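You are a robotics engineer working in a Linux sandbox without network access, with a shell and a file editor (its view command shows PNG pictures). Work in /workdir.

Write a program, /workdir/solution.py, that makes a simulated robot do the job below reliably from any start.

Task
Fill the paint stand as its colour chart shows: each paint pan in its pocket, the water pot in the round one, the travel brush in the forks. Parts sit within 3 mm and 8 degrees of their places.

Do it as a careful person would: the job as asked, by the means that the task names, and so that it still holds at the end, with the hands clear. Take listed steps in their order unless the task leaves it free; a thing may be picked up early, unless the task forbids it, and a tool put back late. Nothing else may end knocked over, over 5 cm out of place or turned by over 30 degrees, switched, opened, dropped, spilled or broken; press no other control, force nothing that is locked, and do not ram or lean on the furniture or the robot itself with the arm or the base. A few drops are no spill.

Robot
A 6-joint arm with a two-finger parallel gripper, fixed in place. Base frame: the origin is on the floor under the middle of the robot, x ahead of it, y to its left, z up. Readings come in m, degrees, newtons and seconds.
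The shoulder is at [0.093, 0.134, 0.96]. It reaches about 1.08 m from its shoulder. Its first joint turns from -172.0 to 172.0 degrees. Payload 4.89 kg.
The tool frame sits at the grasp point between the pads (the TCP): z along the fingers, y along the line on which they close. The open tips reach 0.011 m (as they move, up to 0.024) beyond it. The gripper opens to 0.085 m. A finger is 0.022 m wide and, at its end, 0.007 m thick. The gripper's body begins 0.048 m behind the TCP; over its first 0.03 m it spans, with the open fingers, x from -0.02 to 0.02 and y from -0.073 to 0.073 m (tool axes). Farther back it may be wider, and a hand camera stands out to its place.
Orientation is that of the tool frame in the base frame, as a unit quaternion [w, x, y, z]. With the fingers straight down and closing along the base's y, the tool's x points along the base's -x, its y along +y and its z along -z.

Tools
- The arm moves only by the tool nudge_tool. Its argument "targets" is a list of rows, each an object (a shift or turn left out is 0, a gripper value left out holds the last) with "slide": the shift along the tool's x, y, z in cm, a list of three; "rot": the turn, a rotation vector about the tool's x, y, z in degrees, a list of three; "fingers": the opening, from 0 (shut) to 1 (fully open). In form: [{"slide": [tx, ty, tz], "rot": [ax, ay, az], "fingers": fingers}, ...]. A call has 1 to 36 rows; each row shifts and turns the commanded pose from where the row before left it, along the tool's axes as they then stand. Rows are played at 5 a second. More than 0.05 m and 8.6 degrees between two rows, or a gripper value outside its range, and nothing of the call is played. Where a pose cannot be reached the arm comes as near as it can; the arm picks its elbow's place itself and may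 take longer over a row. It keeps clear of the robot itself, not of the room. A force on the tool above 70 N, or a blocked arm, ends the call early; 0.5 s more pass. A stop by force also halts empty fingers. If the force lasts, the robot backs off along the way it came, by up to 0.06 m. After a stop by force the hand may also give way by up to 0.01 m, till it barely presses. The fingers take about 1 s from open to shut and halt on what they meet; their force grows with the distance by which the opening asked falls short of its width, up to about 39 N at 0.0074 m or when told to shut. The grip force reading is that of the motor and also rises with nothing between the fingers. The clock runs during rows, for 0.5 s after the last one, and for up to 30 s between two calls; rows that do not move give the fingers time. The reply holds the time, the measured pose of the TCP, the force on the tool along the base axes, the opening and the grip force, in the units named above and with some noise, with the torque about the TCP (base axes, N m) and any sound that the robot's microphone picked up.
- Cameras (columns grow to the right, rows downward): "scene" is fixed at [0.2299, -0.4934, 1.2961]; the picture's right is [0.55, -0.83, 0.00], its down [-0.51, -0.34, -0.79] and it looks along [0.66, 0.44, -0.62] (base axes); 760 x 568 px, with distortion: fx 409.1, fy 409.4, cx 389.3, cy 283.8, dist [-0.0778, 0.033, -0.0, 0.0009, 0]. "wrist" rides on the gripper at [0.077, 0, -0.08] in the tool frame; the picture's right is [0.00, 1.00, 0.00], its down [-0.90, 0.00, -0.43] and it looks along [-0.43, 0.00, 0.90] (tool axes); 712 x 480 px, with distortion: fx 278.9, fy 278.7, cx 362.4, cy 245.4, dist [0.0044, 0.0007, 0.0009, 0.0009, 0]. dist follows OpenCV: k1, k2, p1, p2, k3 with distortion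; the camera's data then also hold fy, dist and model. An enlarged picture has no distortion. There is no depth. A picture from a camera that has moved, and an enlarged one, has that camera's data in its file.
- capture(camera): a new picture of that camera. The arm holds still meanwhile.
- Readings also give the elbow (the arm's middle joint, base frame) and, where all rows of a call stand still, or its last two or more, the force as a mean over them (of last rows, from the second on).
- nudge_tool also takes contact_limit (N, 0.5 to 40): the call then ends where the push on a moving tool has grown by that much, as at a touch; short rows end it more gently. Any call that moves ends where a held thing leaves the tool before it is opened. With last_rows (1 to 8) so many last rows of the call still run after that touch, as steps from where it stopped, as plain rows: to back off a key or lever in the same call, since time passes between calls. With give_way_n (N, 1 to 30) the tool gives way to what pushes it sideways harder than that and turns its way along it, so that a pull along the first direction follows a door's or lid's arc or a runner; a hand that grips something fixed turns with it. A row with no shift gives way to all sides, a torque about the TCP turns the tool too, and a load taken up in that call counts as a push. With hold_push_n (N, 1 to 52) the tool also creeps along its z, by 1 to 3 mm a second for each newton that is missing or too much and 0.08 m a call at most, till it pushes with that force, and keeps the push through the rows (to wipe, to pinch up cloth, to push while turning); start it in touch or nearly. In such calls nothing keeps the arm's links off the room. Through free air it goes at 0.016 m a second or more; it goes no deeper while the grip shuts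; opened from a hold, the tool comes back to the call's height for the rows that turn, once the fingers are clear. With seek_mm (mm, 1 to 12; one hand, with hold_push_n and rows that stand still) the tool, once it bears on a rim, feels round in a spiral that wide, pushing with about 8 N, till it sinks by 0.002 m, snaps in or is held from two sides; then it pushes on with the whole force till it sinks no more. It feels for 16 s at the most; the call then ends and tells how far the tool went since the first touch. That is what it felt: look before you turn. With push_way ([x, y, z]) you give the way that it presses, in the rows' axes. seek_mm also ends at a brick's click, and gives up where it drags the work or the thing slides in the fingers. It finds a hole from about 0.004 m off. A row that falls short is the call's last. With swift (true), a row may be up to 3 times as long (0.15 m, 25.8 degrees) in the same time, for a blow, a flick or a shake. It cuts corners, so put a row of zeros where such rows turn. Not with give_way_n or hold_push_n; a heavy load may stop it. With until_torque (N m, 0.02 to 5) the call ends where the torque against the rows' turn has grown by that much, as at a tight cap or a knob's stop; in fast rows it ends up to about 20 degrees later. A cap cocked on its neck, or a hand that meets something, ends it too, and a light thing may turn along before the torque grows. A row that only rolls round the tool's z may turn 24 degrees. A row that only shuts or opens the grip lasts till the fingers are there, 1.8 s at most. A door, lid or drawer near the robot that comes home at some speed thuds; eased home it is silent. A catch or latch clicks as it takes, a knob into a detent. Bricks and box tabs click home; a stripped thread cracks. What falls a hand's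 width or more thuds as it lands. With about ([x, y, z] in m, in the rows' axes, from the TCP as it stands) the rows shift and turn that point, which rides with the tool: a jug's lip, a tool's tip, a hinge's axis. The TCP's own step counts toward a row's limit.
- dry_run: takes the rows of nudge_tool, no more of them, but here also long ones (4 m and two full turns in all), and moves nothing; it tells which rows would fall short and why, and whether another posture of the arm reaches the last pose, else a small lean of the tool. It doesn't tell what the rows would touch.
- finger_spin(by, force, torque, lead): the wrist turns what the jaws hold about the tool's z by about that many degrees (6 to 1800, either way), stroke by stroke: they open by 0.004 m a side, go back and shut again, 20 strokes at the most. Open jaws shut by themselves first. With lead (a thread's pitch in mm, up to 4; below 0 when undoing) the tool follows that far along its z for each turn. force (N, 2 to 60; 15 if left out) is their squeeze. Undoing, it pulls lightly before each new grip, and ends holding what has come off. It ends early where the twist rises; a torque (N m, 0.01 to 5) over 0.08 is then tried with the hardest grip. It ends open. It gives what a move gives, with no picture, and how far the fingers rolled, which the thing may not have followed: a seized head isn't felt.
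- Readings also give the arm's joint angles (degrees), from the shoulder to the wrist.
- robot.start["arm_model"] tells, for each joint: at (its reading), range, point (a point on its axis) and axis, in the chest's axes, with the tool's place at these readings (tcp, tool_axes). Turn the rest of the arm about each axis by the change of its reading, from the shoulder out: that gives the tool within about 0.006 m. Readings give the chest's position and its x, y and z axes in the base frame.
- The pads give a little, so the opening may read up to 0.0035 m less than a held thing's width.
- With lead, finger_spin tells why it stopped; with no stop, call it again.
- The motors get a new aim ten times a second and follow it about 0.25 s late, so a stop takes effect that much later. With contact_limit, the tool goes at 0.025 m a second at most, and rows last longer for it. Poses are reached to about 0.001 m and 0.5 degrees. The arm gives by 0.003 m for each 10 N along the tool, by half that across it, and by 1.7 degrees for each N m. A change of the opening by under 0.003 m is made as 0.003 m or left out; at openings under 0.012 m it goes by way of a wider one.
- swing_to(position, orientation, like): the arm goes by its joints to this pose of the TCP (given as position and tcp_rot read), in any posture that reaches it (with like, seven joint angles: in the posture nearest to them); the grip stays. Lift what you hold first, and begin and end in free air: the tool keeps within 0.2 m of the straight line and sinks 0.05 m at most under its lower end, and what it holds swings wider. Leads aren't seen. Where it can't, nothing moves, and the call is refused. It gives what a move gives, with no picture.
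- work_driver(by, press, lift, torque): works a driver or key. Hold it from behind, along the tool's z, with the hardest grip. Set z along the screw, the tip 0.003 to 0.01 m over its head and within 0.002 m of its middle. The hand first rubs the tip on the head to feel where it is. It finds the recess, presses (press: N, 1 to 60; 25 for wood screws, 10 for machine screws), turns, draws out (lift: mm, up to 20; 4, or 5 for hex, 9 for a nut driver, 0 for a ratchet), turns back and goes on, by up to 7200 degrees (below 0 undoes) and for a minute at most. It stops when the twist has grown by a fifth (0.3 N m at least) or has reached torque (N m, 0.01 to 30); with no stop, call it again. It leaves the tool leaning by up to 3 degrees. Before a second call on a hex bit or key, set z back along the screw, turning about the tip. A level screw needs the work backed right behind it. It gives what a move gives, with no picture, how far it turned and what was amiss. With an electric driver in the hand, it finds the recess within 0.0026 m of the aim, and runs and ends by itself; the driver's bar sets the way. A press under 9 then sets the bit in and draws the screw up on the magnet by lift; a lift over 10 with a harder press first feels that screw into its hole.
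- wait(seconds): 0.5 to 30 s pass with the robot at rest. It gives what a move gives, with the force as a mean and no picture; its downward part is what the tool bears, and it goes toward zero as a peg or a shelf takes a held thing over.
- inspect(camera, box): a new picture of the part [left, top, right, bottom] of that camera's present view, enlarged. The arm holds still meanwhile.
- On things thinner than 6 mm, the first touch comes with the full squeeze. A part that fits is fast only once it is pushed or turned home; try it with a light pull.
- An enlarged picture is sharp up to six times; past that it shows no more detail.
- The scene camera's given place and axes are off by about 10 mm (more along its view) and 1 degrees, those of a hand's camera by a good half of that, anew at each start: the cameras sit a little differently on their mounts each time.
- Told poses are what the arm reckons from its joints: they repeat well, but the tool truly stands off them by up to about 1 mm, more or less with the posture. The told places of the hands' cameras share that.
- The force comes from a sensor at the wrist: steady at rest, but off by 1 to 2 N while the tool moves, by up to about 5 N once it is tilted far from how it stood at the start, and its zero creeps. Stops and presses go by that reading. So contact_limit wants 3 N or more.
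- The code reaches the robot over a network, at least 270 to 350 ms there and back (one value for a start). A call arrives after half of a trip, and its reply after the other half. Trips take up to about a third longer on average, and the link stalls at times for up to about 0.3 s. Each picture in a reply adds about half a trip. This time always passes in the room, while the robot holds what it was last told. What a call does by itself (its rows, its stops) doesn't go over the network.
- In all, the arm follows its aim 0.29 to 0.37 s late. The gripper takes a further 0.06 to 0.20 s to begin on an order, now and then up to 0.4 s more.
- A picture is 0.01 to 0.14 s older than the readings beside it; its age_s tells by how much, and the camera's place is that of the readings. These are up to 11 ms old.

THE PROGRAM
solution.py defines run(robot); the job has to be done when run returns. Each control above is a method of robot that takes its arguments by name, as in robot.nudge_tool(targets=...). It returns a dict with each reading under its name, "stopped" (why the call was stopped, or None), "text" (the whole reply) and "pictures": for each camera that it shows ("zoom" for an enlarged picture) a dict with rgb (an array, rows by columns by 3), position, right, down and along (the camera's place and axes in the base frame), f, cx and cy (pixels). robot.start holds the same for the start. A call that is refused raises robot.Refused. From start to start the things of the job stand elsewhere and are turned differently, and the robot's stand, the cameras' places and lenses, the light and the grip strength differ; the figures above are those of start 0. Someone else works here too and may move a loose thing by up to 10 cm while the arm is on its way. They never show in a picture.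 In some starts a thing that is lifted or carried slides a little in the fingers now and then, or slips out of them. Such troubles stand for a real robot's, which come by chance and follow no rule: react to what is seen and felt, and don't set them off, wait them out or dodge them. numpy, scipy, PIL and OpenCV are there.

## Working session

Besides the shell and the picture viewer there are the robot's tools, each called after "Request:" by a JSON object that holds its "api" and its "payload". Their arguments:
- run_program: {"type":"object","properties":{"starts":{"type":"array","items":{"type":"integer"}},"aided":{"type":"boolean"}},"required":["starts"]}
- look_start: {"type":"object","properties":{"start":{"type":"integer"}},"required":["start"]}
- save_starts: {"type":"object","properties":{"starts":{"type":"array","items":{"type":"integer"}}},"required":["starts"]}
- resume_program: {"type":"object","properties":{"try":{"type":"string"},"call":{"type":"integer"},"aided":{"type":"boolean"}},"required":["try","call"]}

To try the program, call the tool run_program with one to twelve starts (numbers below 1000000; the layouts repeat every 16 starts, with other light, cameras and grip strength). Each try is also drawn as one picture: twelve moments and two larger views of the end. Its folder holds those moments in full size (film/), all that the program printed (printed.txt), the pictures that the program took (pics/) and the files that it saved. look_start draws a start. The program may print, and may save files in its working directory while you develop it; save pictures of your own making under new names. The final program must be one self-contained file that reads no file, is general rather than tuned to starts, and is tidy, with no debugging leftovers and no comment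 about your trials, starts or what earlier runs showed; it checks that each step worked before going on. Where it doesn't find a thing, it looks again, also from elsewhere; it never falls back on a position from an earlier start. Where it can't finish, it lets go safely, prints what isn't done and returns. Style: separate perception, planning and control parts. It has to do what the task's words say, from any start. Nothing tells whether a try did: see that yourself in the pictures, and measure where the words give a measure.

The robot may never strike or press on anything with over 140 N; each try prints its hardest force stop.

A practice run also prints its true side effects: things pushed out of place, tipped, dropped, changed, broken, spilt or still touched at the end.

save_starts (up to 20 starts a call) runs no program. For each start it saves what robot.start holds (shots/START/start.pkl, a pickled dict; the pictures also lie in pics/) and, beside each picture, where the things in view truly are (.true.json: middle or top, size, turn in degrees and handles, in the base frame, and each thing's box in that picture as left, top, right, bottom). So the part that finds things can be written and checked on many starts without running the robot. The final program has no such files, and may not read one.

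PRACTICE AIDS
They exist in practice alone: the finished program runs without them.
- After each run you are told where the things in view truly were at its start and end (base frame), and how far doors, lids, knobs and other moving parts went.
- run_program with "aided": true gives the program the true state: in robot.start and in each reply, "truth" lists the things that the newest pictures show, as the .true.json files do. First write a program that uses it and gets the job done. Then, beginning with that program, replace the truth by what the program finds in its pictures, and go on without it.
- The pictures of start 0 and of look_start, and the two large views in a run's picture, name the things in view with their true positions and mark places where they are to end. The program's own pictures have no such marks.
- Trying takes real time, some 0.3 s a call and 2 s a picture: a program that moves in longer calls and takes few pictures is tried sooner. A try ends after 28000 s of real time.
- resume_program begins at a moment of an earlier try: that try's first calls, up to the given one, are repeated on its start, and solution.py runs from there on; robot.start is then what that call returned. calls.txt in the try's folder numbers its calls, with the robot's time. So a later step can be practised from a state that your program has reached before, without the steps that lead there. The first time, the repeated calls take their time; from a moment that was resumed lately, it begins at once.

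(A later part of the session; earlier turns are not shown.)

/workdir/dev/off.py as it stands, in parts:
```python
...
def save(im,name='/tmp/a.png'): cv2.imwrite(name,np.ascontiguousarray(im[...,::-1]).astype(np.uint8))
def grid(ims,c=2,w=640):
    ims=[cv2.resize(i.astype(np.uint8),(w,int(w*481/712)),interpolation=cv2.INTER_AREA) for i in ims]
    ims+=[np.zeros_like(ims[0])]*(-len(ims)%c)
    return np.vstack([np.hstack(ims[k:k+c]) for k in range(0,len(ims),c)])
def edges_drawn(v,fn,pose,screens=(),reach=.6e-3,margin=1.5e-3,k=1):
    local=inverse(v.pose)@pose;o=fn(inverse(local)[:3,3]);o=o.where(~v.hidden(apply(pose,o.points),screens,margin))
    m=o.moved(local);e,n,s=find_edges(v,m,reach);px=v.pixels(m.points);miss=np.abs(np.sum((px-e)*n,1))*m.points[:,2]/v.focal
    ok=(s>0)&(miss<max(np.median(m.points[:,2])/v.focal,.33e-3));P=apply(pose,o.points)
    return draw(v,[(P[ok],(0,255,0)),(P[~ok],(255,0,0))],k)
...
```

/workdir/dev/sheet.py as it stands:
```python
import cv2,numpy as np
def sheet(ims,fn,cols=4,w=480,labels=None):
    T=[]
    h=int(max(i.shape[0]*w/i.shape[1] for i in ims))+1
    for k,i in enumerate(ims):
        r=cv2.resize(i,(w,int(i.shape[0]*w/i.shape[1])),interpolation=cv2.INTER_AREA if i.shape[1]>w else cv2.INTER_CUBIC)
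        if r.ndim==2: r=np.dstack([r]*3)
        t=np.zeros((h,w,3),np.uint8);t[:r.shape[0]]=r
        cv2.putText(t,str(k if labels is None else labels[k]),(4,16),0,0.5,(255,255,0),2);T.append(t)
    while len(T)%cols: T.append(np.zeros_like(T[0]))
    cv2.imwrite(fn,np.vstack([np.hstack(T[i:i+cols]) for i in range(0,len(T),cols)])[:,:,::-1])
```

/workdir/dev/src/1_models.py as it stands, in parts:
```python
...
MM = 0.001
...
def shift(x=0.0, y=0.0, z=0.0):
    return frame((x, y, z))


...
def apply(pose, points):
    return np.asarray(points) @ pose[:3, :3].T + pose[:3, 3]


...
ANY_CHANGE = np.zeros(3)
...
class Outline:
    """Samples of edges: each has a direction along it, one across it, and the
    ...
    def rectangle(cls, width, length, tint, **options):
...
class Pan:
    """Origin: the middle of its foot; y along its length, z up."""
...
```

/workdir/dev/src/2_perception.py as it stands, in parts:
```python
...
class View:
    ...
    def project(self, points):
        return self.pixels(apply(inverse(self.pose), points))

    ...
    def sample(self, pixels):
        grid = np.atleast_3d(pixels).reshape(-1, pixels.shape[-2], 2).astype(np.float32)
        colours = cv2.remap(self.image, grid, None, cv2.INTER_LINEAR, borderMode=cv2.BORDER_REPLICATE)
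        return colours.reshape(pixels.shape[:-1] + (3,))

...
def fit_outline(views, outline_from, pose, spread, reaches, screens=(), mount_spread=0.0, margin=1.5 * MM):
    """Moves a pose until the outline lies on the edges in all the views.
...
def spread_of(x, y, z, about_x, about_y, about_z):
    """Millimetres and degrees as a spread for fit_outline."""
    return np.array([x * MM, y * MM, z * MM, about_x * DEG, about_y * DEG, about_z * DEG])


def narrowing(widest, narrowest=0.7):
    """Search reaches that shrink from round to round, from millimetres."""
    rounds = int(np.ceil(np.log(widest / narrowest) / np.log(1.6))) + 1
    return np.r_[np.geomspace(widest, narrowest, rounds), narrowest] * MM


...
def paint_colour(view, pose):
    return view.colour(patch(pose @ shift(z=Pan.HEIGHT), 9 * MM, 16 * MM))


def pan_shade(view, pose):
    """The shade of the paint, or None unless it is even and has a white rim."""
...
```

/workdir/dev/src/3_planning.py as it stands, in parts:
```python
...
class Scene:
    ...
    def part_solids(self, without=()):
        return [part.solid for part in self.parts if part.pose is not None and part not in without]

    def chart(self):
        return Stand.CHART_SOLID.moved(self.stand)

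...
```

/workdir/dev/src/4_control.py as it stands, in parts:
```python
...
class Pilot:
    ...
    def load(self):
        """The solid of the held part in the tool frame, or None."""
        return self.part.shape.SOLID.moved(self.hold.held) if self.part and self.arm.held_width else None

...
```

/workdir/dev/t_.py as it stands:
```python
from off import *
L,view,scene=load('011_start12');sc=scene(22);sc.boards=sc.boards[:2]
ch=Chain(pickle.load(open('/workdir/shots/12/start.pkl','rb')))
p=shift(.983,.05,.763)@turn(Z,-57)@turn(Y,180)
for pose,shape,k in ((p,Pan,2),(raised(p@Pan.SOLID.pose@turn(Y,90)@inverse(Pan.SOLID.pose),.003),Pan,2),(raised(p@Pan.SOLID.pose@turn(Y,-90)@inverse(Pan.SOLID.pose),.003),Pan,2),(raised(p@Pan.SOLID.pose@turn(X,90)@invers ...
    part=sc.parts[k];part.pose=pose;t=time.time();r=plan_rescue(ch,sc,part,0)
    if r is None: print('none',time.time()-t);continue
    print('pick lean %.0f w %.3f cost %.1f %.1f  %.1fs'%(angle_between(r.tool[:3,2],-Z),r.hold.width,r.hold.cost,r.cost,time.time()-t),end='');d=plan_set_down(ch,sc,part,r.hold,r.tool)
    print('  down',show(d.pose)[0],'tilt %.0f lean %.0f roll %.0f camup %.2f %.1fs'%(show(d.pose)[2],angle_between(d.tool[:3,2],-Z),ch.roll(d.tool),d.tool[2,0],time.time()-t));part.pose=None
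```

```bash
cd /workdir; cat dev/sum.sh; dev/sum.sh 013 | cut -c1-230
```

```text
#!/bin/bash
# short summary of the logs of one run
for d in /workdir/runs/$1*; do echo "== $(basename $d) left: $(grep '  left' $d/log.txt | awk '{printf "%.1f%s ",$3,($5>4?"p":"")}')"; grep -v '^\[[0-9]*\]  \|^\[[0-9]*\] t=\|calibrated\|^The stand is filled' $d/log.txt | cut -c1-${2:-200}; done
== 013_start17 left: -0.4 -0.1 -0.5 -0.5 -0.3 -0.0 0.1 -0.4 -0.6 -0.4 -1.0 -1.1 
[16] ! v7 track sweep False sup 0.63 seen 0.15 [0.0, 0.0, 0.0] [0.0, 0.0, 0.0]
[56] ! TEST DROP pan 3 of the back row at [0.7671, -0.0158, 0.8361]
Setback with pan 3 of the back row: it slipped out of the fingers.
[68] ! v23 examined pan 3 of the back row 2 [793.0, 133.0, 762.0] -> False [('purple', [0.796, 0.142, 0.772], 155.0, 180)]
[76] ! v27 examined pan 3 of the back row 3 [970.0, -75.0, 774.0] -> False []
[84] ! v31 examined pan 3 of the back row 1 [797.0, 141.0, 774.0] -> False [('purple', [0.796, 0.142, 0.772], 155.0, 180)]
[90] ! v34 examined pan 3 of the back row 1 [839.0, 217.0, 766.0] -> False []
[98] ! v38 examined pan 3 of the back row 1 [604.0, -170.0, 778.0] -> False []
[104] ! v41 examined pan 3 of the back row 1 [589.0, -108.0, 772.0] -> False []
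[112] ! v45 examined pan 3 of the back row 1 [699.0, 68.0, 766.0] -> ([701.4, 68.0, 758.1], -87, 103) []
Setback with pan 3 of the back row: there is no room or reach to take it.
[121] ! v49 examined pan 3 of the back row 1 [792.0, 134.0, 770.0] -> False [('purple', [0.796, 0.142, 0.772], 155.0, 180)]
[129] ! v53 examined pan 3 of the back row 1 [588.0, 9.0, 773.0] -> False []
[135] ! v56 examined pan 3 of the back row 1 [588.0, 33.0, 774.0] -> False []
[143] ! v60 examined pan 3 of the back row 1 [798.0, 143.0, 774.0] -> ([799.5, 148.7, 763.2], 155, 90) [('purple', [0.796, 0.142, 0.772], 155.0, 180)]
Setback with pan 3 of the back row: there is no room or reach to take it.
[146] ! v61 track sweep False sup 0.00 seen 0.00 [0.0, 0.0, 0.0] [0.0, 0.0, 0.0]
[152] ! v64 examined pan 3 of the back row 3 [795.0, 141.0, 768.0] -> ([796.3, 141.3, 771.4], -25, 179) [('purple', [0.796, 0.142, 0.772], 155.0, 180)]
[163] ! set down [788.7, 125.0, 806.3] yaw -24.7 tilt 99.6 lean 56
[172] ! v69 examined pan 3 of the back row 2 [800.0, 148.0, 775.0] -> ([799.7, 147.5, 779.9], 155, 88) [('purple', [0.799, 0.148, 0.781], 155.0, 89)]
[183] ! set down [816.5, 153.3, 792.2] yaw 155.1 tilt 8.0 lean 56
[186] ! v71 track sweep False sup 0.83 seen 0.08 [0.0, 0.0, 0.0] [0.0, 0.0, 0.0]
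[192] ! v74 examined pan 3 of the back row 1 [826.0, 174.0, 771.0] -> ([826.0, 174.1, 772.3], 155, 3) [('purple', [0.826, 0.174, 0.772], 155.0, 0)]
[199] ! v76 track sweep False sup 0.00 seen 0.00 [0.0, 0.0, 0.0] [0.0, 0.0, 0.0]
[205] ! v79 examined pan 3 of the back row 1 [791.0, 150.0, 771.0] -> ([790.8, 150.1, 772.3], 157, 1) [('purple', [0.791, 0.151, 0.772], 157.0, 0)]
[259] ! TEST DROP pan 1 of the front row at [0.7201, -0.1605, 0.8366]
Setback with pan 1 of the front row: it slipped out of the fingers.
[271] ! v99 examined pan 1 of the front row 1 [737.0, -208.0, 775.0] -> ([737.8, -208.0, 775.6], 48, 3) [('orange', [0.738, -0.207, 0.775], 48.0, 0)]
[303] ! v109 sits pan 2 of the front row [-0.0, 0.0, -0.0] 0.0 False sup 0.82 seen 1.00
[312] ! TEST DROP pan 3 of the front row at [0.7414, 0.0933, 0.8355]
Setback with pan 3 of the front row: it slipped out of the fingers.
[324] ! v115 examined pan 3 of the front row 1 [765.0, 180.0, 771.0] -> ([764.3, 179.5, 772.0], 110, 3) [('blue p', [0.764, 0.18, 0.772], 111.0, 0)]
Setback with the travel brush: there is no room or reach to take it.
[398] ! v139 examined the travel brush 1 [828.0, -347.0, 781.0] -> ([828.3, -345.8, 781.5], -90, 0) [('travel', [0.828, -0.346, 0.782], -90.0, 6)]
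[405] ! TEST DROP the travel brush at [0.7386, -0.2067, 0.847]
Setback with the travel brush: it slipped out of the fingers.
[417] ! v144 examined the travel brush 1 [788.0, -297.0, 781.0] -> ([792.1, -302.8, 769.7], -89, 0) [('travel', [0.792, -0.303, 0.771], -89.0, 9)]
[437] ! v150 sits pan 2 of the front row [0.2, -0.1, 0.0] 0.2 False sup 0.88 seen 1.00
== 013_start18 left: -0.3 -0.0 -0.1 -0.1 0.6 0.2 -0.2 -0.1 -0.1 0.3 -0.5 -0.5 
[16] ! v7 track sweep False sup 0.00 seen 0.00 [0.0, 0.0, 0.0] [0.0, 0.0, 0.0]
[24] ! TEST DROP pan 1 of the back row at [0.8223, 0.1227, 0.9206]
Setback with pan 1 of the back row: it slipped out of the fingers.
[36] ! v13 examined pan 1 of the back row 1 [819.0, 67.0, 756.0] -> ([818.9, 66.8, 757.9], 47, 2) [('yellow', [0.818, 0.067, 0.756], -133.0, 0)]
[47] ! set down [865.2, 198.8, 797.5] yaw 47.2 tilt 0.1 lean 32
[69] ! TEST DROP pan 3 of the back row at [0.8561, 0.1227, 0.9208]
Setback with pan 3 of the back row: it slipped out of the fingers.
[81] ! v24 examined pan 3 of the back row 1 [857.0, 197.0, 772.0] -> ([856.5, 196.3, 773.1], 103, 2) [('purple', [0.856, 0.196, 0.772], -76.0, 0)]
[135] ! TEST DROP pan 2 of the front row at [0.8111, -0.1243, 0.8367]
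Setback with pan 2 of the front row: it slipped out of the fingers.
[147] ! v44 examined pan 2 of the front row 3 [850.0, -149.0, 754.0] -> ([846.5, -146.2, 760.1], 60, 90) [('pink p', [0.846, -0.146, 0.759], -59.0, 89)]
[159] ! set down [781.7, -194.5, 795.4] yaw 121.6 tilt 33.4 lean 56
[168] ! v49 examined pan 2 of the front row 1 [793.0, -213.0, 772.0] -> ([793.3, -212.7, 772.8], -58, 169) [('pink p', [0.793, -0.213, 0.772], -58.0, 0)]
[180] ! set down [789.0, -220.6, 800.9] yaw 121.5 tilt 89.0 lean 56
[189] ! v54 examined pan 2 of the front row 3 [804.0, -244.0, 771.0] -> ([802.8, -243.1, 775.6], 112, 88) [('pink p', [0.803, -0.243, 0.775], -58.0, 89)]
[200] ! set down [772.3, -212.3, 792.8] yaw 2.6 tilt 0.6 lean 56
[256] ! v72 track sweep False sup 0.00 seen 0.00 [0.0, 0.0, 0.0] [0.0, 0.0, 0.0]
[262] ! v75 examined pan 2 of the back row 1 [818.0, 207.0, 772.0] -> ([817.9, 206.6, 773.1], 160, 3) [('red pa', [0.818, 0.207, 0.772], 160.0, 0)]
[305] ! set down [847.7, -311.1, 801.5] yaw 12.9 tilt 0.3 lean 0
[327] ! TEST DROP the water pot at [0.8634, -0.1666, 0.8441]
Setback with the water pot: it slipped out of the fingers.
[339] ! v96 examined the water pot 1 [888.0, -295.0, 775.0] -> False []
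[341] ! v97 track sweep False sup 0.96 seen 0.04 [0.0, 0.0, 0.0] [0.0, 0.0, 0.0]
[347] ! v100 examined the water pot 2 [857.0, -187.0, 775.0] -> False []
[355] ! v104 examined the water pot 1 [867.0, -203.0, 768.0] -> False []
[363] ! v108 examined the water pot 1 [765.0, -245.0, 782.0] -> ([764.4, -244.5, 784.3], -105, 90) [('water ', [0.764, -0.244, 0.784], -104.0, 90)]
[374] ! set down [734.1, -206.5, 791.1] yaw 15.3 tilt 1.9 lean 56
[396] ! TEST DROP the travel brush at [0.8613, -0.1538, 0.8472]
Setback with the travel brush: it slipped out of the fingers.
[408] ! v119 examined the travel brush 1 [895.0, -150.0, 754.0] -> ([894.1, -150.0, 754.9], -16, 0) [('travel', [0.895, -0.15, 0.755], -16.0, 15)]
[420] ! set down [845.5, -106.8, 820.5] yaw 12.9 tilt 0.3 lean 0
== 013_start20 left: -0.1 -0.3 -0.1 -0.3 -0.3 -0.2 0.1 0.4 -0.2 -0.5 2.3 -3.5p -0.8 -0.2 
[36] ! slid from [934.1, -60.7, 769.3] yaw 79.8 tilt 0.3 goal [934.1, -60.7, 769.3] yaw 94.8 tilt 0.3 got [934.6, -60.4, 769.3] yaw 94.6 tilt 0.3
[58] ! TEST DROP pan 2 of the back row at [0.9022, 0.0776, 0.8375]
Setback with pan 2 of the back row: it slipped out of the fingers.
[70] ! v23 examined pan 2 of the back row 1 [891.0, 177.0, 772.0] -> ([891.6, 176.7, 773.5], -1, 3) [('red pa', [0.891, 0.177, 0.772], 0.0, 0)]
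[108] ! TEST DROP pan 2 of the front row at [0.9907, -0.1159, 0.9208]
Setback with pan 2 of the front row: it slipped out of the fingers.
[120] ! v38 examined pan 2 of the front row 3 [965.0, -226.0, 756.0] -> ([964.0, -224.2, 760.5], 170, 88) [('pink p', [0.964, -0.223, 0.759], 168.0, 89)]
[131] ! set down [789.6, -238.0, 796.6] yaw 167.9 tilt 40.3 lean 56
[140] ! v43 examined pan 2 of the front row 1 [809.0, -243.0, 772.0] -> ([809.0, -242.4, 773.4], 168, 3) [('pink p', [0.809, -0.242, 0.772], 168.0, 0)]
Setback with pan 2 of the front row: the fingers did not close on it.
[156] ! v48 examined pan 2 of the front row 1 [800.0, -297.0, 772.0] -> ([800.5, -296.2, 773.6], 168, 1) [('pink p', [0.8, -0.295, 0.772], 168.0, 0)]
[194] ! TEST DROP pan 4 of the front row at [0.9366, 0.06, 0.837]
Setback with pan 4 of the front row: it slipped out of the fingers.
[206] ! v63 examined pan 4 of the front row 1 [904.0, 135.0, 772.0] -> ([903.7, 134.8, 773.0], 80, 5) [('green ', [0.903, 0.136, 0.772], -100.0, 0)]
[219] ! v68 examined pan 4 of the front row 1 [904.0, 135.0, 772.0] -> ([903.7, 134.7, 773.5], 81, 2) [('green ', [0.903, 0.136, 0.772], -100.0, 0)]
[258] ! v80 track sweep False sup 0.96 seen 0.07 [0.0, 0.0, 0.0] [0.0, 0.0, 0.0]
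[264] ! v83 examined pan 1 of the front row 1 [861.0, -342.0, 772.0] -> ([860.7, -342.0, 773.1], 82, 6) [('orange', [0.86, -0.341, 0.772], -97.0, 0)]
[308] ! set down [864.2, -251.0, 801.2] yaw 65.9 tilt 0.1 lean 0
[330] ! TEST DROP the water pot at [0.9495, 0.0251, 0.8444]
Setback with the water pot: it slipped out of the fingers.
[342] ! v104 examined the water pot 1 [951.0, 25.0, 786.0] -> ([950.7, 25.5, 785.9], 0, 0) [('water ', [0.951, 0.026, 0.785], -69.0, 0)]
[367] ! TEST DROP the travel brush at [0.9559, -0.2173, 0.8483]
Setback with the travel brush: it slipped out of the fingers.
[379] ! v114 examined the travel brush 1 [1022.0, -233.0, 754.0] -> ([1022.2, -233.4, 755.1], -58, 0) [('travel', [1.022, -0.234, 0.755], -58.0, 3)]
[391] ! set down [885.5, -281.9, 805.4] yaw -27.8 tilt 0.5 lean 4
[409] ! v121 sits pan 1 of the back row [-0.1, 0.1, 0.0] 0.2 False sup 0.68 seen 1.00
[412] ! v122 sits pan 1 of the back row [-0.1, 0.1, 0.0] 0.2 False sup 0.65 seen 1.00
[414] ! v123 sits pan 1 of the back row [-0.1, 0.1, 0.0] 0.2 False sup 0.72 seen 1.00
[422] ! v127 examined pan 1 of the back row 1 [908.0, -150.0, 776.0] -> ([907.8, -152.4, 773.9], 96, 21) [('yellow', [0.908, -0.152, 0.773], 96.0, 18)]
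Setback with pan 1 of the back row: there is no room or reach to take it.
[431] ! v131 examined pan 1 of the back row 1 [909.0, -153.0, 772.0] -> ([907.7, -152.2, 773.7], 96, 21) [('yellow', [0.908, -0.152, 0.773], 96.0, 18)]
Setback with pan 1 of the back row: there is no room or reach to take it.
[440] ! v135 examined pan 1 of the back row 1 [908.0, -153.0, 772.0] -> ([907.7, -152.2, 773.8], 96, 19) [('yellow', [0.908, -0.152, 0.773], 96.0, 18)]
[452] ! set down [864.3, -250.6, 803.5] yaw 36.0 tilt 0.7 lean 0
== 013_start28 left: -0.1 0.0 -0.2 0.1 0.2 0.1 -0.1 -0.3 0.0 -0.3 -0.0 2.9 -5.1p 
[28] ! v12 track locate_stand False sup 0.24 seen 0.97 [0.0, 0.0, 0.0] [0.0, 0.0, 0.0]
[29] ! v13 track locate_stand False sup 0.26 seen 0.97 [0.0, 0.0, 0.0] [0.0, 0.0, 0.0]
[29] ! v13 find_stand [850.5, -108.4, 769.3] yaw 65.3 tilt 0.1
[29] ! slid from [919.2, -108.5, 768.9] yaw 64.4 tilt 0.2 goal [919.2, -108.5, 768.9] yaw 54.4 tilt 0.2 got [850.5, -108.4, 769.3] yaw 65.3 tilt 0.1
[50] ! slid from [850.7, -108.5, 769.3] yaw 65.3 tilt 0.1 goal [850.7, -108.5, 769.3] yaw 50.3 tilt 0.1 got [851.1, -109.5, 769.1] yaw 50.8 tilt 0.0
[56] ! TEST DROP pan 3 of the back row at [0.8816, -0.0038, 0.873]
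Setback with pan 3 of the back row: it slipped out of the fingers.
[68] ! v23 examined pan 3 of the back row 3 [877.0, 138.0, 770.0] -> ([875.7, 135.8, 775.2], -49, 90) [('purple', [0.876, 0.136, 0.775], -61.0, 89)]
[79] ! set down [880.1, 155.4, 792.6] yaw 149.1 tilt 18.0 lean 56
[88] ! v28 examined pan 3 of the back row 1 [898.0, 144.0, 772.0] -> ([898.2, 143.9, 773.1], 151, 1) [('purple', [0.898, 0.144, 0.772], -31.0, 0)]
   [113] nudge_tool ['heard: thud', 'stopped in row 26: the held thing left the tool; the commanded pose is now the measured one'] width 0.0119
Setback with pan 1 of the back row: it slipped out of the fingers.
[123] ! v38 examined pan 1 of the back row 3 [861.0, -125.0, 772.0] -> ([859.3, -124.2, 774.2], 76, 169) [('yellow', [0.859, -0.124, 0.775], 76.0, 180)]
[134] ! set down [877.1, 91.6, 813.9] yaw 106.3 tilt 177.2 lean 16
[137] ! v40 examined pan 1 of the back row 1 [829.0, -25.0, 770.0] -> False []
[143] ! v43 examined pan 1 of the back row 3 [937.0, 69.0, 766.0] -> False []
[151] ! v47 examined pan 1 of the back row 3 [869.0, 90.0, 768.0] -> ([869.6, 89.3, 771.7], -75, 177) [('yellow', [0.87, 0.089, 0.772], 106.0, 180)]
[163] ! set down [849.2, 95.2, 802.7] yaw 164.7 tilt 106.1 lean 56
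[172] ! v52 examined pan 1 of the back row 3 [873.0, 88.0, 770.0] -> ([871.3, 88.6, 775.4], -147, 89) [('yellow', [0.871, 0.089, 0.775], 165.0, 89)]
[183] ! set down [869.2, 90.0, 810.2] yaw -110.4 tilt 89.9 lean 0
[192] ! v57 examined pan 1 of the back row 3 [877.0, 89.0, 770.0] -> ([875.9, 88.8, 775.3], -169, 88) [('yellow', [0.876, 0.089, 0.775], 165.0, 89)]
[204] ! set down [850.4, 94.9, 793.1] yaw 165.3 tilt 16.2 lean 56
[213] ! v62 examined pan 1 of the back row 1 [871.0, 89.0, 772.0] -> ([871.6, 88.9, 773.0], 166, 2) [('yellow', [0.872, 0.089, 0.772], 165.0, 0)]
[220] ! TEST DROP pan 1 of the back row at [0.8054, -0.1832, 0.9206]
Setback with pan 1 of the back row: it slipped out of the fingers.
[232] ! v67 examined pan 1 of the back row 3 [833.0, -175.0, 773.0] -> ([831.6, -175.4, 777.3], -135, 85) [('yellow', [0.832, -0.175, 0.778], -134.0, 85)]
[244] ! set down [833.0, 105.5, 799.7] yaw -56.9 tilt 36.3 lean 48
[252] ! TEST DROP pan 2 of the back row at [0.8247, -0.1503, 0.9209]
Setback with pan 2 of the back row: it slipped out of the fingers.
[264] ! v73 examined pan 2 of the back row 2 [880.0, -148.0, 770.0] -> ([877.0, -148.3, 778.5], 124, 87) [('red pa', [0.877, -0.148, 0.778], -59.0, 89)]
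[275] ! set down [815.2, -344.6, 811.4] yaw -88.2 tilt 89.9 lean 0
[284] ! v78 examined pan 2 of the back row 3 [821.0, -341.0, 770.0] -> ([820.8, -341.2, 775.6], 83, 90) [('red pa', [0.821, -0.341, 0.775], 31.0, 89)]
[296] ! set down [878.8, 128.0, 792.4] yaw -28.1 tilt 9.4 lean 56
[305] ! v83 examined pan 2 of the back row 1 [898.0, 118.0, 772.0] -> ([898.2, 117.8, 773.0], 148, 5) [('red pa', [0.898, 0.118, 0.772], -31.0, 0)]
[341] ! v95 sits pan 4 of the back row [0.0, -0.0, 0.0] 0.0 False sup 0.82 seen 1.00
[408] ! v116 sits pan 3 of the front row [0.0, -0.0, -0.0] 0.0 False sup 0.82 seen 1.00
[450] ! TEST DROP the water pot at [0.8856, -0.161, 0.8426]
Setback with the water pot: it slipped out of the fingers.
[462] ! v132 examined the water pot 1 [863.0, -235.0, 766.0] -> ([862.5, -234.6, 765.9], 0, 0) [('water ', [0.862, -0.245, 0.773], -51.0, 45)]
[475] ! v137 examined the water pot 1 [880.0, -105.0, 773.0] -> False [('green ', [0.869, -0.117, 0.77], -129.0, 0), ('black ', [0.888, -0.093, 0.77], -129.0, 0)]
[477] ! v138 track sweep False sup 0.84 seen 0.04 [0.0, 0.0, 0.0] [0.0, 0.0, 0.0]
[483] ! v141 examined the water pot 1 [864.0, -249.0, 769.0] -> False [('water ', [0.862, -0.245, 0.773], -51.0, 45)]
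[489] ! v144 examined the water pot 1 [904.0, -317.0, 785.0] -> False []
[491] ! v145 track sweep False sup 0.57 seen 0.25 [0.0, 0.0, 0.0] [0.0, 0.0, 0.0]
[497] ! v148 examined the water pot 1 [678.0, -323.0, 773.0] -> False []
[503] ! v151 examined the water pot 2 [678.0, -273.0, 769.0] -> False []
[511] ! v155 examined the water pot 1 [893.0, -105.0, 763.0] -> False [('black ', [0.888, -0.093, 0.77], -129.0, 0)]
[519] ! v159 examined the water pot 1 [675.0, -126.0, 769.0] -> False []
[525] ! v162 examined the water pot 1 [836.0, -69.0, 772.0] -> False [('teal p', [0.828, -0.085, 0.77], 51.0, 0), ('brown ', [0.848, -0.06, 0.77], 51.0, 0)]
[527] ! v163 track sweep False sup 0.00 seen 0.00 [0.0, 0.0, 0.0] [0.0, 0.0, 0.0]
[527] ! v163 examined the water pot 1 [1098.0, -466.0, 765.0] -> False []
[527] ! v163 examined the water pot 1 [1121.0, -469.0, 781.0] -> False []
[529] ! v164 track sweep False sup 0.00 seen 0.00 [0.0, 0.0, 0.0] [0.0, 0.0, 0.0]
[535] ! v167 examined the water pot 1 [672.0, -462.0, 768.0] -> False []
[541] ! v170 examined the water pot 1 [702.0, -434.0, 764.0] -> False []
[545] ! v172 track sweep False sup 0.00 seen 0.00 [0.0, 0.0, 0.0] [0.0, 0.0, 0.0]
[551] ! v175 examined the water pot 1 [673.0, -35.0, 772.0] -> False []
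[557] ! v178 examined the water pot 1 [672.0, 54.0, 769.0] -> False []
[559] ! v179 track sweep False sup 0.00 seen 0.00 [0.0, 0.0, 0.0] [0.0, 0.0, 0.0]
[561] ! v180 track sweep False sup 0.00 seen 0.00 [0.0, 0.0, 0.0] [0.0, 0.0, 0.0]
[567] ! v183 examined the water pot 1 [674.0, 157.0, 775.0] -> False []
[573] ! v186 examined the water pot 1 [673.0, 240.0, 769.0] -> False []
Setback with the water pot: it is not found anywhere.
[581] ! v188 track sweep False sup 0.00 seen 0.00 [0.0, 0.0, 0.0] [0.0, 0.0, 0.0]
[583] ! v189 track sweep False sup 0.00 seen 0.00 [0.0, 0.0, 0.0] [0.0, 0.0, 0.0]
[589] ! v192 examined the travel brush 1 [856.0, 235.0, 770.0] -> ([856.2, 235.4, 770.4], 0, 0) []
[596] ! v194 track sweep False sup 0.00 seen 0.00 [0.0, 0.0, 0.0] [0.0, 0.0, 0.0]
[598] ! v195 track sweep False sup 0.00 seen 0.00 [0.0, 0.0, 0.0] [0.0, 0.0, 0.0]
[604] ! v198 examined the travel brush 1 [851.0, 237.0, 782.0] -> ([851.0, 236.9, 782.4], -1, 0) []
[611] ! v200 track sweep False sup 0.00 seen 0.00 [0.0, 0.0, 0.0] [0.0, 0.0, 0.0]
[617] ! v203 examined the travel brush 1 [858.0, 234.0, 782.0] -> ([858.2, 234.0, 782.4], -180, 0) []
[624] ! v205 track sweep False sup 0.00 seen 0.00 [0.0, 0.0, 0.0] [0.0, 0.0, 0.0]
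[626] ! v206 track sweep False sup 0.00 seen 0.00 [0.0, 0.0, 0.0] [0.0, 0.0, 0.0]
[628] ! v207 track sweep False sup 0.00 seen 0.00 [0.0, 0.0, 0.0] [0.0, 0.0, 0.0]
[634] ! v210 examined the travel brush 1 [851.0, 238.0, 782.0] -> ([851.4, 237.6, 782.4], 0, 0) []
[641] ! v212 track sweep False sup 0.00 seen 0.00 [0.0, 0.0, 0.0] [0.0, 0.0, 0.0]
[647] ! v215 examined the travel brush 1 [887.0, 234.0, 765.0] -> False []
[649] ! v216 track sweep False sup 0.00 seen 0.00 [0.0, 0.0, 0.0] [0.0, 0.0, 0.0]
[655] ! v219 examined the travel brush 1 [849.0, 231.0, 754.0] -> ([849.0, 231.3, 754.4], -1, 0) []
Setback with the travel brush: it does not stay where it is seen.
[658] ! v220 track sweep False sup 0.00 seen 0.00 [0.0, 0.0, 0.0] [0.0, 0.0, 0.0]
[660] ! v221 track sweep False sup 0.00 seen 0.00 [0.0, 0.0, 0.0] [0.0, 0.0, 0.0]
[662] ! v222 track sweep False sup 0.00 seen 0.00 [0.0, 0.0, 0.0] [0.0, 0.0, 0.0]
[668] ! v225 examined the travel brush 1 [842.0, 237.0, 782.0] -> ([842.0, 237.3, 782.4], -1, 0) []
[675] ! v227 track sweep False sup 0.00 seen 0.00 [0.0, 0.0, 0.0] [0.0, 0.0, 0.0]
[681] ! v230 examined the travel brush 1 [861.0, 234.0, 754.0] -> ([861.3, 233.8, 754.4], -1, 0) []
Setback with the travel brush: there is no room or reach to take it.
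[684] ! v231 track sweep False sup 0.00 seen 0.00 [0.0, 0.0, 0.0] [0.0, 0.0, 0.0]
[690] ! v234 examined the travel brush 1 [849.0, 232.0, 754.0] -> ([848.8, 231.7, 754.4], 0, 0) []
Setback with the travel brush: there is no room or reach to take it.
[693] ! v235 track sweep False sup 0.00 seen 0.00 [0.0, 0.0, 0.0] [0.0, 0.0, 0.0]
[695] ! v236 track sweep False sup 0.00 seen 0.00 [0.0, 0.0, 0.0] [0.0, 0.0, 0.0]
[697] ! v237 track sweep False sup 0.00 seen 0.00 [0.0, 0.0, 0.0] [0.0, 0.0, 0.0]
[705] ! v241 examined the travel brush 1 [958.0, 164.0, 762.0] -> False []
[711] ! v244 examined the travel brush 1 [959.0, 132.0, 760.0] -> False []
[713] ! v245 track sweep False sup 0.00 seen 0.00 [0.0, 0.0, 0.0] [0.0, 0.0, 0.0]
[719] ! v248 track sweep False sup 0.83 seen 0.03 [0.0, 0.0, 0.0] [0.0, 0.0, 0.0]
[725] ! v251 examined the travel brush 1 [928.0, -346.0, 782.0] -> ([928.1, -345.4, 782.8], -90, 0) [('travel', [0.928, -0.346, 0.782], -90.0, 7)]
[731] ! TEST DROP the travel brush at [0.9195, -0.1967, 0.8486]
Setback with the travel brush: it slipped out of the fingers.
[743] ! v256 examined the travel brush 1 [935.0, -185.0, 770.0] -> ([944.3, -185.8, 755.1], 4, 0) [('travel', [0.946, -0.186, 0.755], 4.0, 8)]
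[789] ! v271 examined the water pot 1 [694.0, -213.0, 771.0] -> False []
[797] ! v275 examined the water pot 1 [673.0, -125.0, 769.0] -> False []
[803] ! v278 examined the water pot 1 [673.0, -105.0, 768.0] -> False []
[811] ! v282 examined the water pot 1 [926.0, -277.0, 770.0] -> False []
[817] ! v285 examined the water pot 1 [679.0, -324.0, 772.0] -> False []
[825] ! v289 examined the water pot 1 [882.0, -150.0, 781.0] -> False [('travel', [0.897, -0.141, 0.785], 51.0, 9)]
[827] ! v290 track sweep False sup 0.83 seen 0.03 [0.0, 0.0, 0.0] [0.0, 0.0, 0.0]
[833] ! v293 examined the water pot 2 [862.0, -245.0, 770.0] -> ([861.9, -245.3, 773.7], 144, 45) [('water ', [0.862, -0.245, 0.773], -52.0, 45)]
[844] ! set down [855.6, -296.5, 797.3] yaw 75.9 tilt 4.3 lean 40
[853] ! v298 examined the water pot 1 [871.0, -289.0, 782.0] -> ([871.0, -289.2, 782.4], 0, 0) [('water ', [0.871, -0.289, 0.782], -118.0, 0)]
```

```bash
cd /workdir && cat dev/off.py; cat dev/run.sh; cat dev/ed.py
```

```text
"""offline helpers"""
import sys,glob,pickle,json,time,numpy as np,cv2
sys.path.insert(0,'/workdir/dev')
from sheet import sheet
src=''.join(open(f).read() for f in sorted(glob.glob('/workdir/dev/src/[0-9]*.py')))
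import types
S=types.ModuleType('S');sys.modules['S']=S;exec(compile(src,'sol','exec'),S.__dict__)
globals().update({k:v for k,v in S.__dict__.items() if not k.startswith('__')})
NOM=frame((0.077,0,-0.08),np.array([[0,1,0],[-0.9028,0,-0.4301],[-0.4301,0,0.9028]]).T)
def mkview(pic,opening=0.085,err=np.eye(4)): return View(pic,camera_pose(pic)@inverse(NOM),opening,err)
def draw(view,items,k=1):
    im=cv2.resize(view.image.astype(np.uint8),None,fx=k,fy=k,interpolation=cv2.INTER_CUBIC)
    for pts,col in items:
        for p in (view.project(pts)+.5)*k-.5:
            if np.abs(p).max()<5000: cv2.circle(im,tuple(np.round(p*16).astype(int)),14,col,-1,cv2.LINE_AA,4)
    return im
def opts(view,fn,pose): return apply(pose,fn(apply(inverse(pose),view.eye)).points)
def show(p): return np.round(p[:3,3],4).tolist(),round(bearing(p[:3,0]),1),round(angle_between(p[:3,2],Z),1)
import os
def load(run):
    d=glob.glob(f'/workdir/runs/{run}*')[0]
    L=pickle.load(open(d+'/log.pkl','rb'));P=sorted(glob.glob(d+'/pics/*_zoom.png'),key=lambda f:int(os.path.basename(f).split('_')[0]))
    def view(i):
        e=L[i];t=e['told']
        pic=dict(rgb=cv2.imread(P[i])[...,::-1],f=e['focal'],cx=e['centre'][0],cy=e['centre'][1],position=t[:3,3],right=t[:3,0],down=t[:3,1],along=t[:3,2])
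        return View(pic,e['tool'],e['opening'],e['err'])
    def scene(i):
        s=L[i]['scene'];sc=Scene();sc.set_stand(s['stand']);sc.table=s['table'];sc.boards=s['boards']
        for p,q in zip(sc.parts,s['parts']): p.pose=q['pose'];p.shade=q['shade'];p.seated=q['seated']
        return sc
    return L,view,scene
def save(im,name='/tmp/a.png'): cv2.imwrite(name,np.ascontiguousarray(im[...,::-1]).astype(np.uint8))
def grid(ims,c=2,w=640):
    ims=[cv2.resize(i.astype(np.uint8),(w,int(w*481/712)),interpolation=cv2.INTER_AREA) for i in ims]
    ims+=[np.zeros_like(ims[0])]*(-len(ims)%c)
    return np.vstack([np.hstack(ims[k:k+c]) for k in range(0,len(ims),c)])
def edges_drawn(v,fn,pose,screens=(),reach=.6e-3,margin=1.5e-3,k=1):
    local=inverse(v.pose)@pose;o=fn(inverse(local)[:3,3]);o=o.where(~v.hidden(apply(pose,o.points),screens,margin))
    m=o.moved(local);e,n,s=find_edges(v,m,reach);px=v.pixels(m.points);miss=np.abs(np.sum((px-e)*n,1))*m.points[:,2]/v.focal
    ok=(s>0)&(miss<max(np.median(m.points[:,2])/v.focal,.33e-3));P=apply(pose,o.points)
    return draw(v,[(P[ok],(0,255,0)),(P[~ok],(255,0,0))],k)
SH={'Pan':Pan,'Pot':Pot,'Brush':Brush}
def screens_of(L,i,sc):
    ld=L[i]['scene'].get('load');return sc.part_solids([p for p in sc.parts if p.seated])+([SH[ld[0]].SOLID.moved(L[i]['tool']@ld[1])] if ld else [])
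#!/bin/bash
# run a snippet from stdin with the offline helpers
cd /workdir/dev; (echo 'from off import *'; cat) > t_.py; python3 t_.py "$@"
def sub(p,a,b):
    s=open(p).read();assert s.count(a)==1,(p,a,s.count(a));open(p,'w').write(s.replace(a,b))
def between(p,a,b,new):
    s=open(p).read();i=s.index(a);j=s.index(b,i) if b else len(s);open(p,'w').write(s[:i]+new+s[j:])
D='/workdir/dev/src/'
M,P,L,C,J=[D+n for n in('1_models.py','2_perception.py','3_planning.py','4_control.py','5_job.py')]
T='/workdir/dev/tail.py'
```

```bash
cd /workdir && dev/run.sh <<'E'
L,view,scene=load('013_start17')
ims=[view(i).image for i in (20,21,22,23,29,30,31,45)]
save(grid(ims,4,400))
L,view,scene=load('013_start28')
ims=[view(i).image for i in (189,190,191,192,129,130,131,132)]
save(grid(ims,4,400),'/tmp/b.png')
E
```

```text
(no output)
```

View /tmp/a.png

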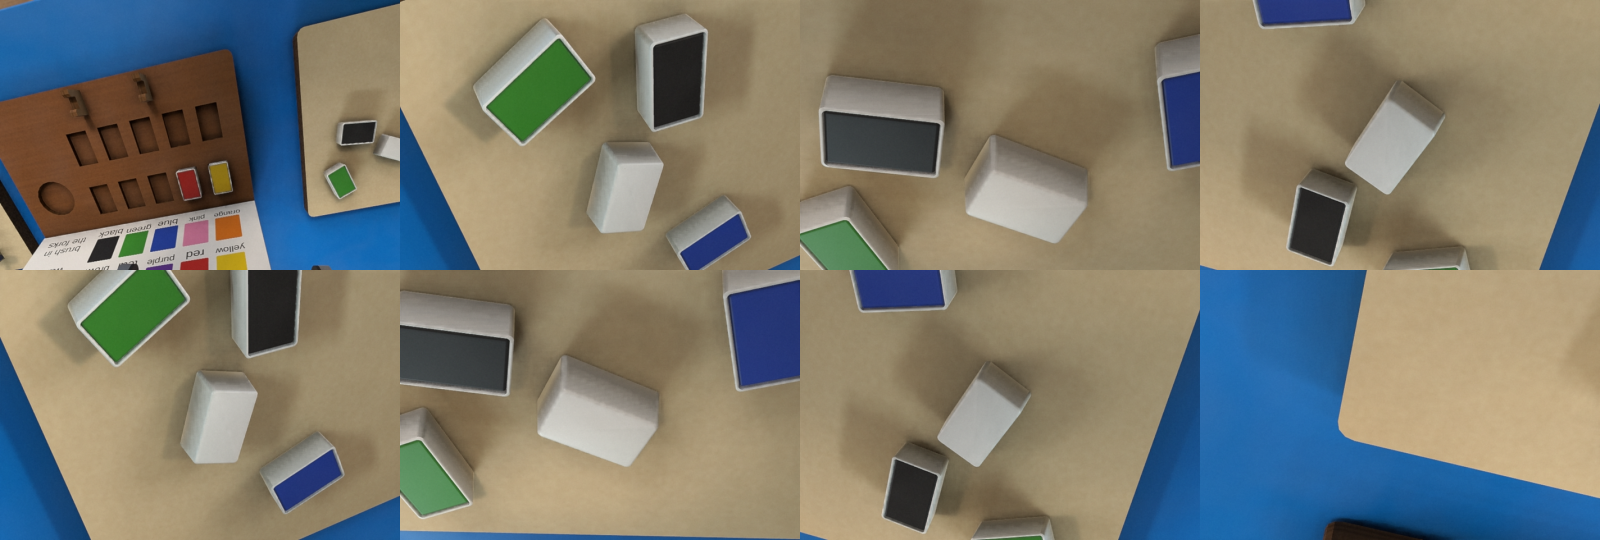

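View /tmp/b.png

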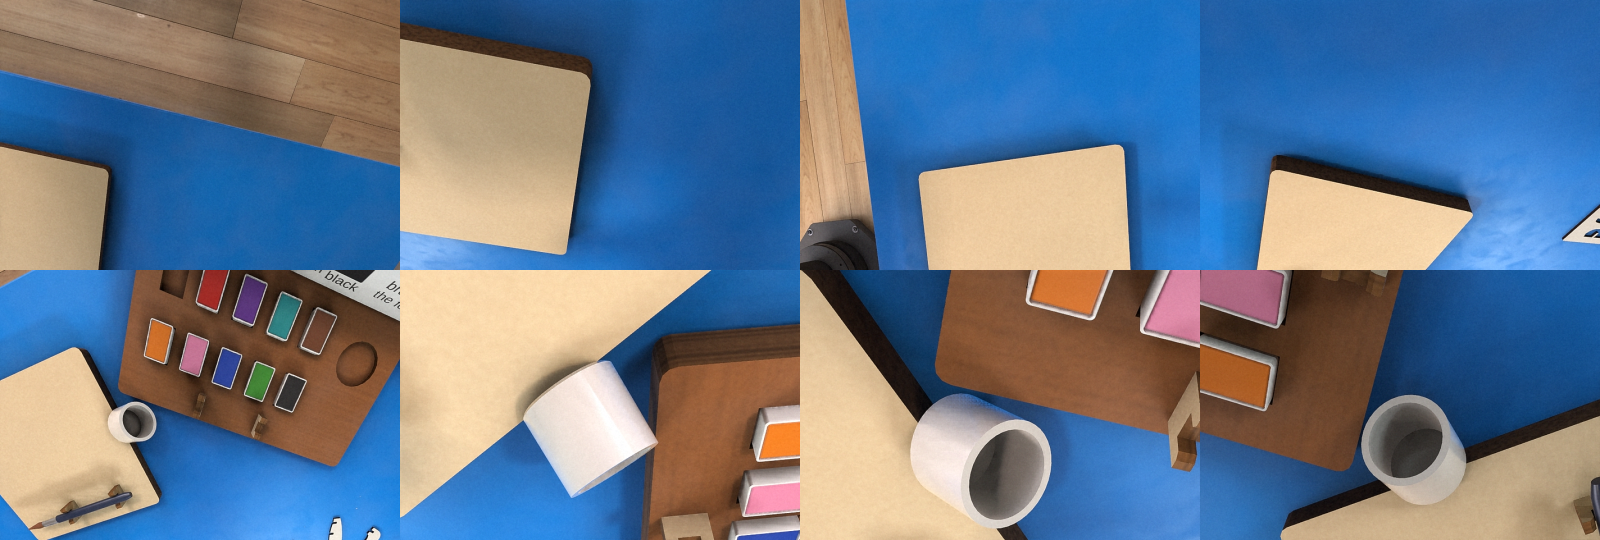

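```bash
cd /workdir && dev/run.sh <<'E'
L,view,scene=load('013_start20')
last=None
for i,e in enumerate(L):
    for t in e['truth'] or []:
        if t['name'].startswith('yellow'):
            s=(t['centre'],t['yaw'],t.get('tilt'))
            if s!=last: print(i,e['call'],s); last=s
for run,i,k in (('013_start17',109,6),('013_start17',150,6),('013_start28',95,3),('013_start28',116,7)):
    L,view,scene=load(run);v=view(i);sc=scene(min(i+1,len(L)-1));part=sc.parts[k]
    pose=sc.stand@part.seat
    fit=fit_outline([v],partial(Pan.paint_outline,paint_colour(v,pose)),pose,spread_of(2,2,0,0,0,3),narrowing(1.5),[sc.chart()]+sc.part_solids([part]),margin=0.)
    print(run,i,fit.support,pan_shade(v,fit.pose),part.shade, paint_colour(v,fit.pose))
    top=fit.pose@shift(z=Pan.HEIGHT);rim=v.sample(v.project(apply(top,Outline.rectangle(18.1*MM,29.1*MM,ANY_CHANGE).points)));print(np.percentile(rim.min(axis=1),[25,50,75]), rim[np.argsort(rim.min(axis=1))[len(rim)//2:]].mean(0))
E
sed -n '/\[10[0-9]\]/,/\[125\]/p' runs/013_start20/log.txt | head -30
```

```text
0 2 ([0.919, 0.231, 0.772], -85.0, 0)
15 44 ([0.954, -0.146, 0.811], 95.0, 2)
16 46 ([0.909, -0.15, 0.787], 94.0, 0)
18 52 ([0.907, -0.151, 0.77], 94.0, 0)
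35 114 ([0.908, -0.152, 0.773], 95.0, 19)
53 172 ([0.908, -0.152, 0.773], 96.0, 19)
99 324 ([0.908, -0.152, 0.773], 96.0, 18)
137 454 ([0.863, -0.252, 0.772], 36.0, 0)
138 460 ([0.954, -0.147, 0.81], 94.0, 3)
139 462 ([0.908, -0.151, 0.783], 95.0, 1)
141 465 ([0.907, -0.15, 0.787], 94.0, 0)
143 471 ([0.908, -0.15, 0.77], 95.0, 0)
013_start17 109 0.8166666666666667 None [0.6862348  0.30628157 0.02272077] [183.97852 110.81543 132.46875]
[103.89648438 151.83935547 180.33544922] [192.84782 185.80403 179.06438]
013_start17 150 0.8833333333333333 None [0.6862348  0.30628157 0.02272077] [133.96875  76.       92.     ]
[ 88.45068359  94.30078125 101.82104492] [119.59171  104.59277  103.245605]
013_start28 95 0.8166666666666667 None [ 0.42094332 -0.47162437 -0.27860346] [ 45.039062 121.90625  123.65234 ]
[ 41.05761719 172.22070312 200.40185547] [205.42993 200.88094 196.68091]
013_start28 116 0.8166666666666667 None [ 0.3664296  -0.10750496 -0.4789427 ] [ 57.90625  81.03125 174.8164 ]
[ 49.28076172 225.80371094 242.77001953] [246.9397  243.60994 241.74275]
[102]   v33 track place True sup 0.96 seen 0.57 [-0.4, -0.08, -0.07] [-0.0, 0.0, -0.01]
[102]   v33 sits pan 3 of the back row [0.1, -0.5, 0.0] 0.5 True sup 1.00 seen 1.00
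[102] t=292.2 pan 2 of the front row [808.3, -245.5, 765.8] yaw 70.8 tilt 0.0 direct True hold 19/2.5 roll 0 open 29 cost 0.0
[105] t=304.2 pan 2 of the front row [807.7, -244.9, 765.8] yaw 70.7 tilt 0.0 direct True hold 19/1.9 roll 0 open 29 cost 0.2
[108] ! TEST DROP pan 2 of the front row at [0.9907, -0.1159, 0.9208]
Setback with pan 2 of the front row: it slipped out of the fingers.
[114]   v35 track sweep True sup 0.95 seen 0.58 [-0.49, -0.11, 0.07] [0.03, -0.08, 0.0]
[120] ! v38 examined pan 2 of the front row 3 [965.0, -226.0, 756.0] -> ([964.0, -224.2, 760.5], 170, 88) [('pink p', [0.964, -0.223, 0.759], 168.0, 89)]
[120] t=355.9 pan 2 of the front row [957.6, -222.9, 760.2] yaw 169.6 tilt 88.2 direct False hold 30/15.0 roll 0 open 40 cost 3.0
[123] t=368.1 pan 2 of the front row [957.6, -222.9, 760.2] yaw 169.6 tilt 88.2 direct False hold 30/15.0 roll 0 open 40 cost 2.7
[131] ! set down [789.6, -238.0, 796.6] yaw 167.9 tilt 40.3 lean 56
[134]   v40 track sweep True sup 0.98 seen 0.43 [0.36, 0.11, 0.14] [-0.11, 0.03, -0.05]
[140] ! v43 examined pan 2 of the front row 1 [809.0, -243.0, 772.0] -> ([809.0, -242.4, 773.4], 168, 3) [('pink p', [0.809, -0.242, 0.772], 168.0, 0)]
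[140] t=426.3 pan 2 of the front row [808.9, -242.7, 766.9] yaw 168.4 tilt 3.1 direct True hold 19/0.0 roll -2 open 29 cost 2.0
[143] t=438.9 pan 2 of the front row [809.5, -241.7, 765.8] yaw 167.9 tilt 0.0 direct True hold 19/0.0 roll 0 open 29 cost 0.4
Setback with pan 2 of the front row: the fingers did not close on it.
[150]   v45 track sweep True sup 0.95 seen 0.45 [0.06, -0.07, -0.02] [0.0, -0.02, 0.01]
[156] ! v48 examined pan 2 of the front row 1 [800.0, -297.0, 772.0] -> ([800.5, -296.2, 773.6], 168, 1) [('pink p', [0.8, -0.295, 0.772], 168.0, 0)]
[156] t=477.4 pan 2 of the front row [800.5, -296.2, 767.1] yaw 168.2 tilt 0.7 direct True hold 19/0.0 roll 0 open 29 cost 0.2
[159] t=485.6 pan 2 of the front row [799.9, -296.8, 765.8] yaw 168.2 tilt 0.0 direct True hold 19/0.0 roll 0 open 29 cost 0.1
[164]   v50 track locate_stand True sup 0.88 seen 0.28 [-0.04, 1.0, -0.52] [0.08, 0.06, -0.0]
[166]   v51 in hand [0.73, -0.09, -1.17] [-0.1, 0.4, 0.1]
[167]   v52 track locate_stand True sup 0.99 seen 0.35 [0.4, -0.73, 0.28] [0.01, -0.0, -0.03]
[169]   left -0.27 - 0 [1.0, 0.3, 2.8] False
[172]   v53 track place True sup 0.96 seen 0.43 [-0.11, 0.27, -0.13] [0.05, 0.03, 0.02]
[172]   v53 sits pan 2 of the front row [0.2, -0.2, 0.0] 0.1 True sup 1.00 seen 1.00
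[172] t=518.2 pan 3 of the front row [855.2, 249.4, 765.8] yaw 141.9 tilt 0.0 direct True hold 19/0.0 roll 0 open 29 cost 0.1
[175] t=526.6 pan 3 of the front row [855.4, 248.7, 765.8] yaw 141.9 tilt 0.0 direct True hold 19/0.0 roll 0 open 29 cost 0.0
[180]   v55 track locate_stand True sup 0.89 seen 0.25 [-0.38, 0.41, -0.03] [-0.12, -0.09, -0.0]
[182]   v56 in hand [0.73, -0.07, -0.42] [0.0, 0.3, -0.0]
```

```bash
cd /workdir && dev/run.sh <<'E'
ims=[]
for run,i,k in (('013_start17',109,6),('013_start17',150,6),('013_start28',95,3),('013_start28',116,7)):
    L,view,scene=load(run);v=view(i);sc=scene(min(i+1,len(L)-1));part=sc.parts[k]
    pose=sc.stand@part.seat
    fn=partial(Pan.paint_outline,paint_colour(v,pose))
    fit=fit_outline([v],fn,pose,spread_of(2,2,0,0,0,3),narrowing(1.5),[sc.chart()]+sc.part_solids([part]),margin=0.)
    im=edges_drawn(v,fn,fit.pose,margin=0.,k=3)
    c=(v.project(fit.pose[:3,3][None]+Z*.013)[0]*3).astype(int)
    r=int(.03*v.focal/np.linalg.norm(v.eye-pose[:3,3])*3)
    ims.append(cv2.resize(cv2.getRectSubPix(im,(2*r,2*r),tuple(map(float,c))),(400,400)))
    print([ (t['name'],t['centre']) for t in L[i]['truth'] if np.linalg.norm(np.array(t['centre'])-pose[:3,3])<.01],pose[:3,3])
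save(np.hstack(ims))
E
```

```text
[('pink paint pan', [0.739, -0.055, 0.77])] [ 0.73950293 -0.05613695  0.76344791]
[('pink paint pan', [0.739, -0.055, 0.77])] [ 0.73925452 -0.0553313   0.7643565 ]
[('teal paint pan', [0.828, -0.084, 0.77])] [ 0.82773936 -0.08409581  0.76391782]
[('blue paint pan', [0.849, -0.142, 0.77])] [ 0.84813576 -0.14081274  0.76395618]
```

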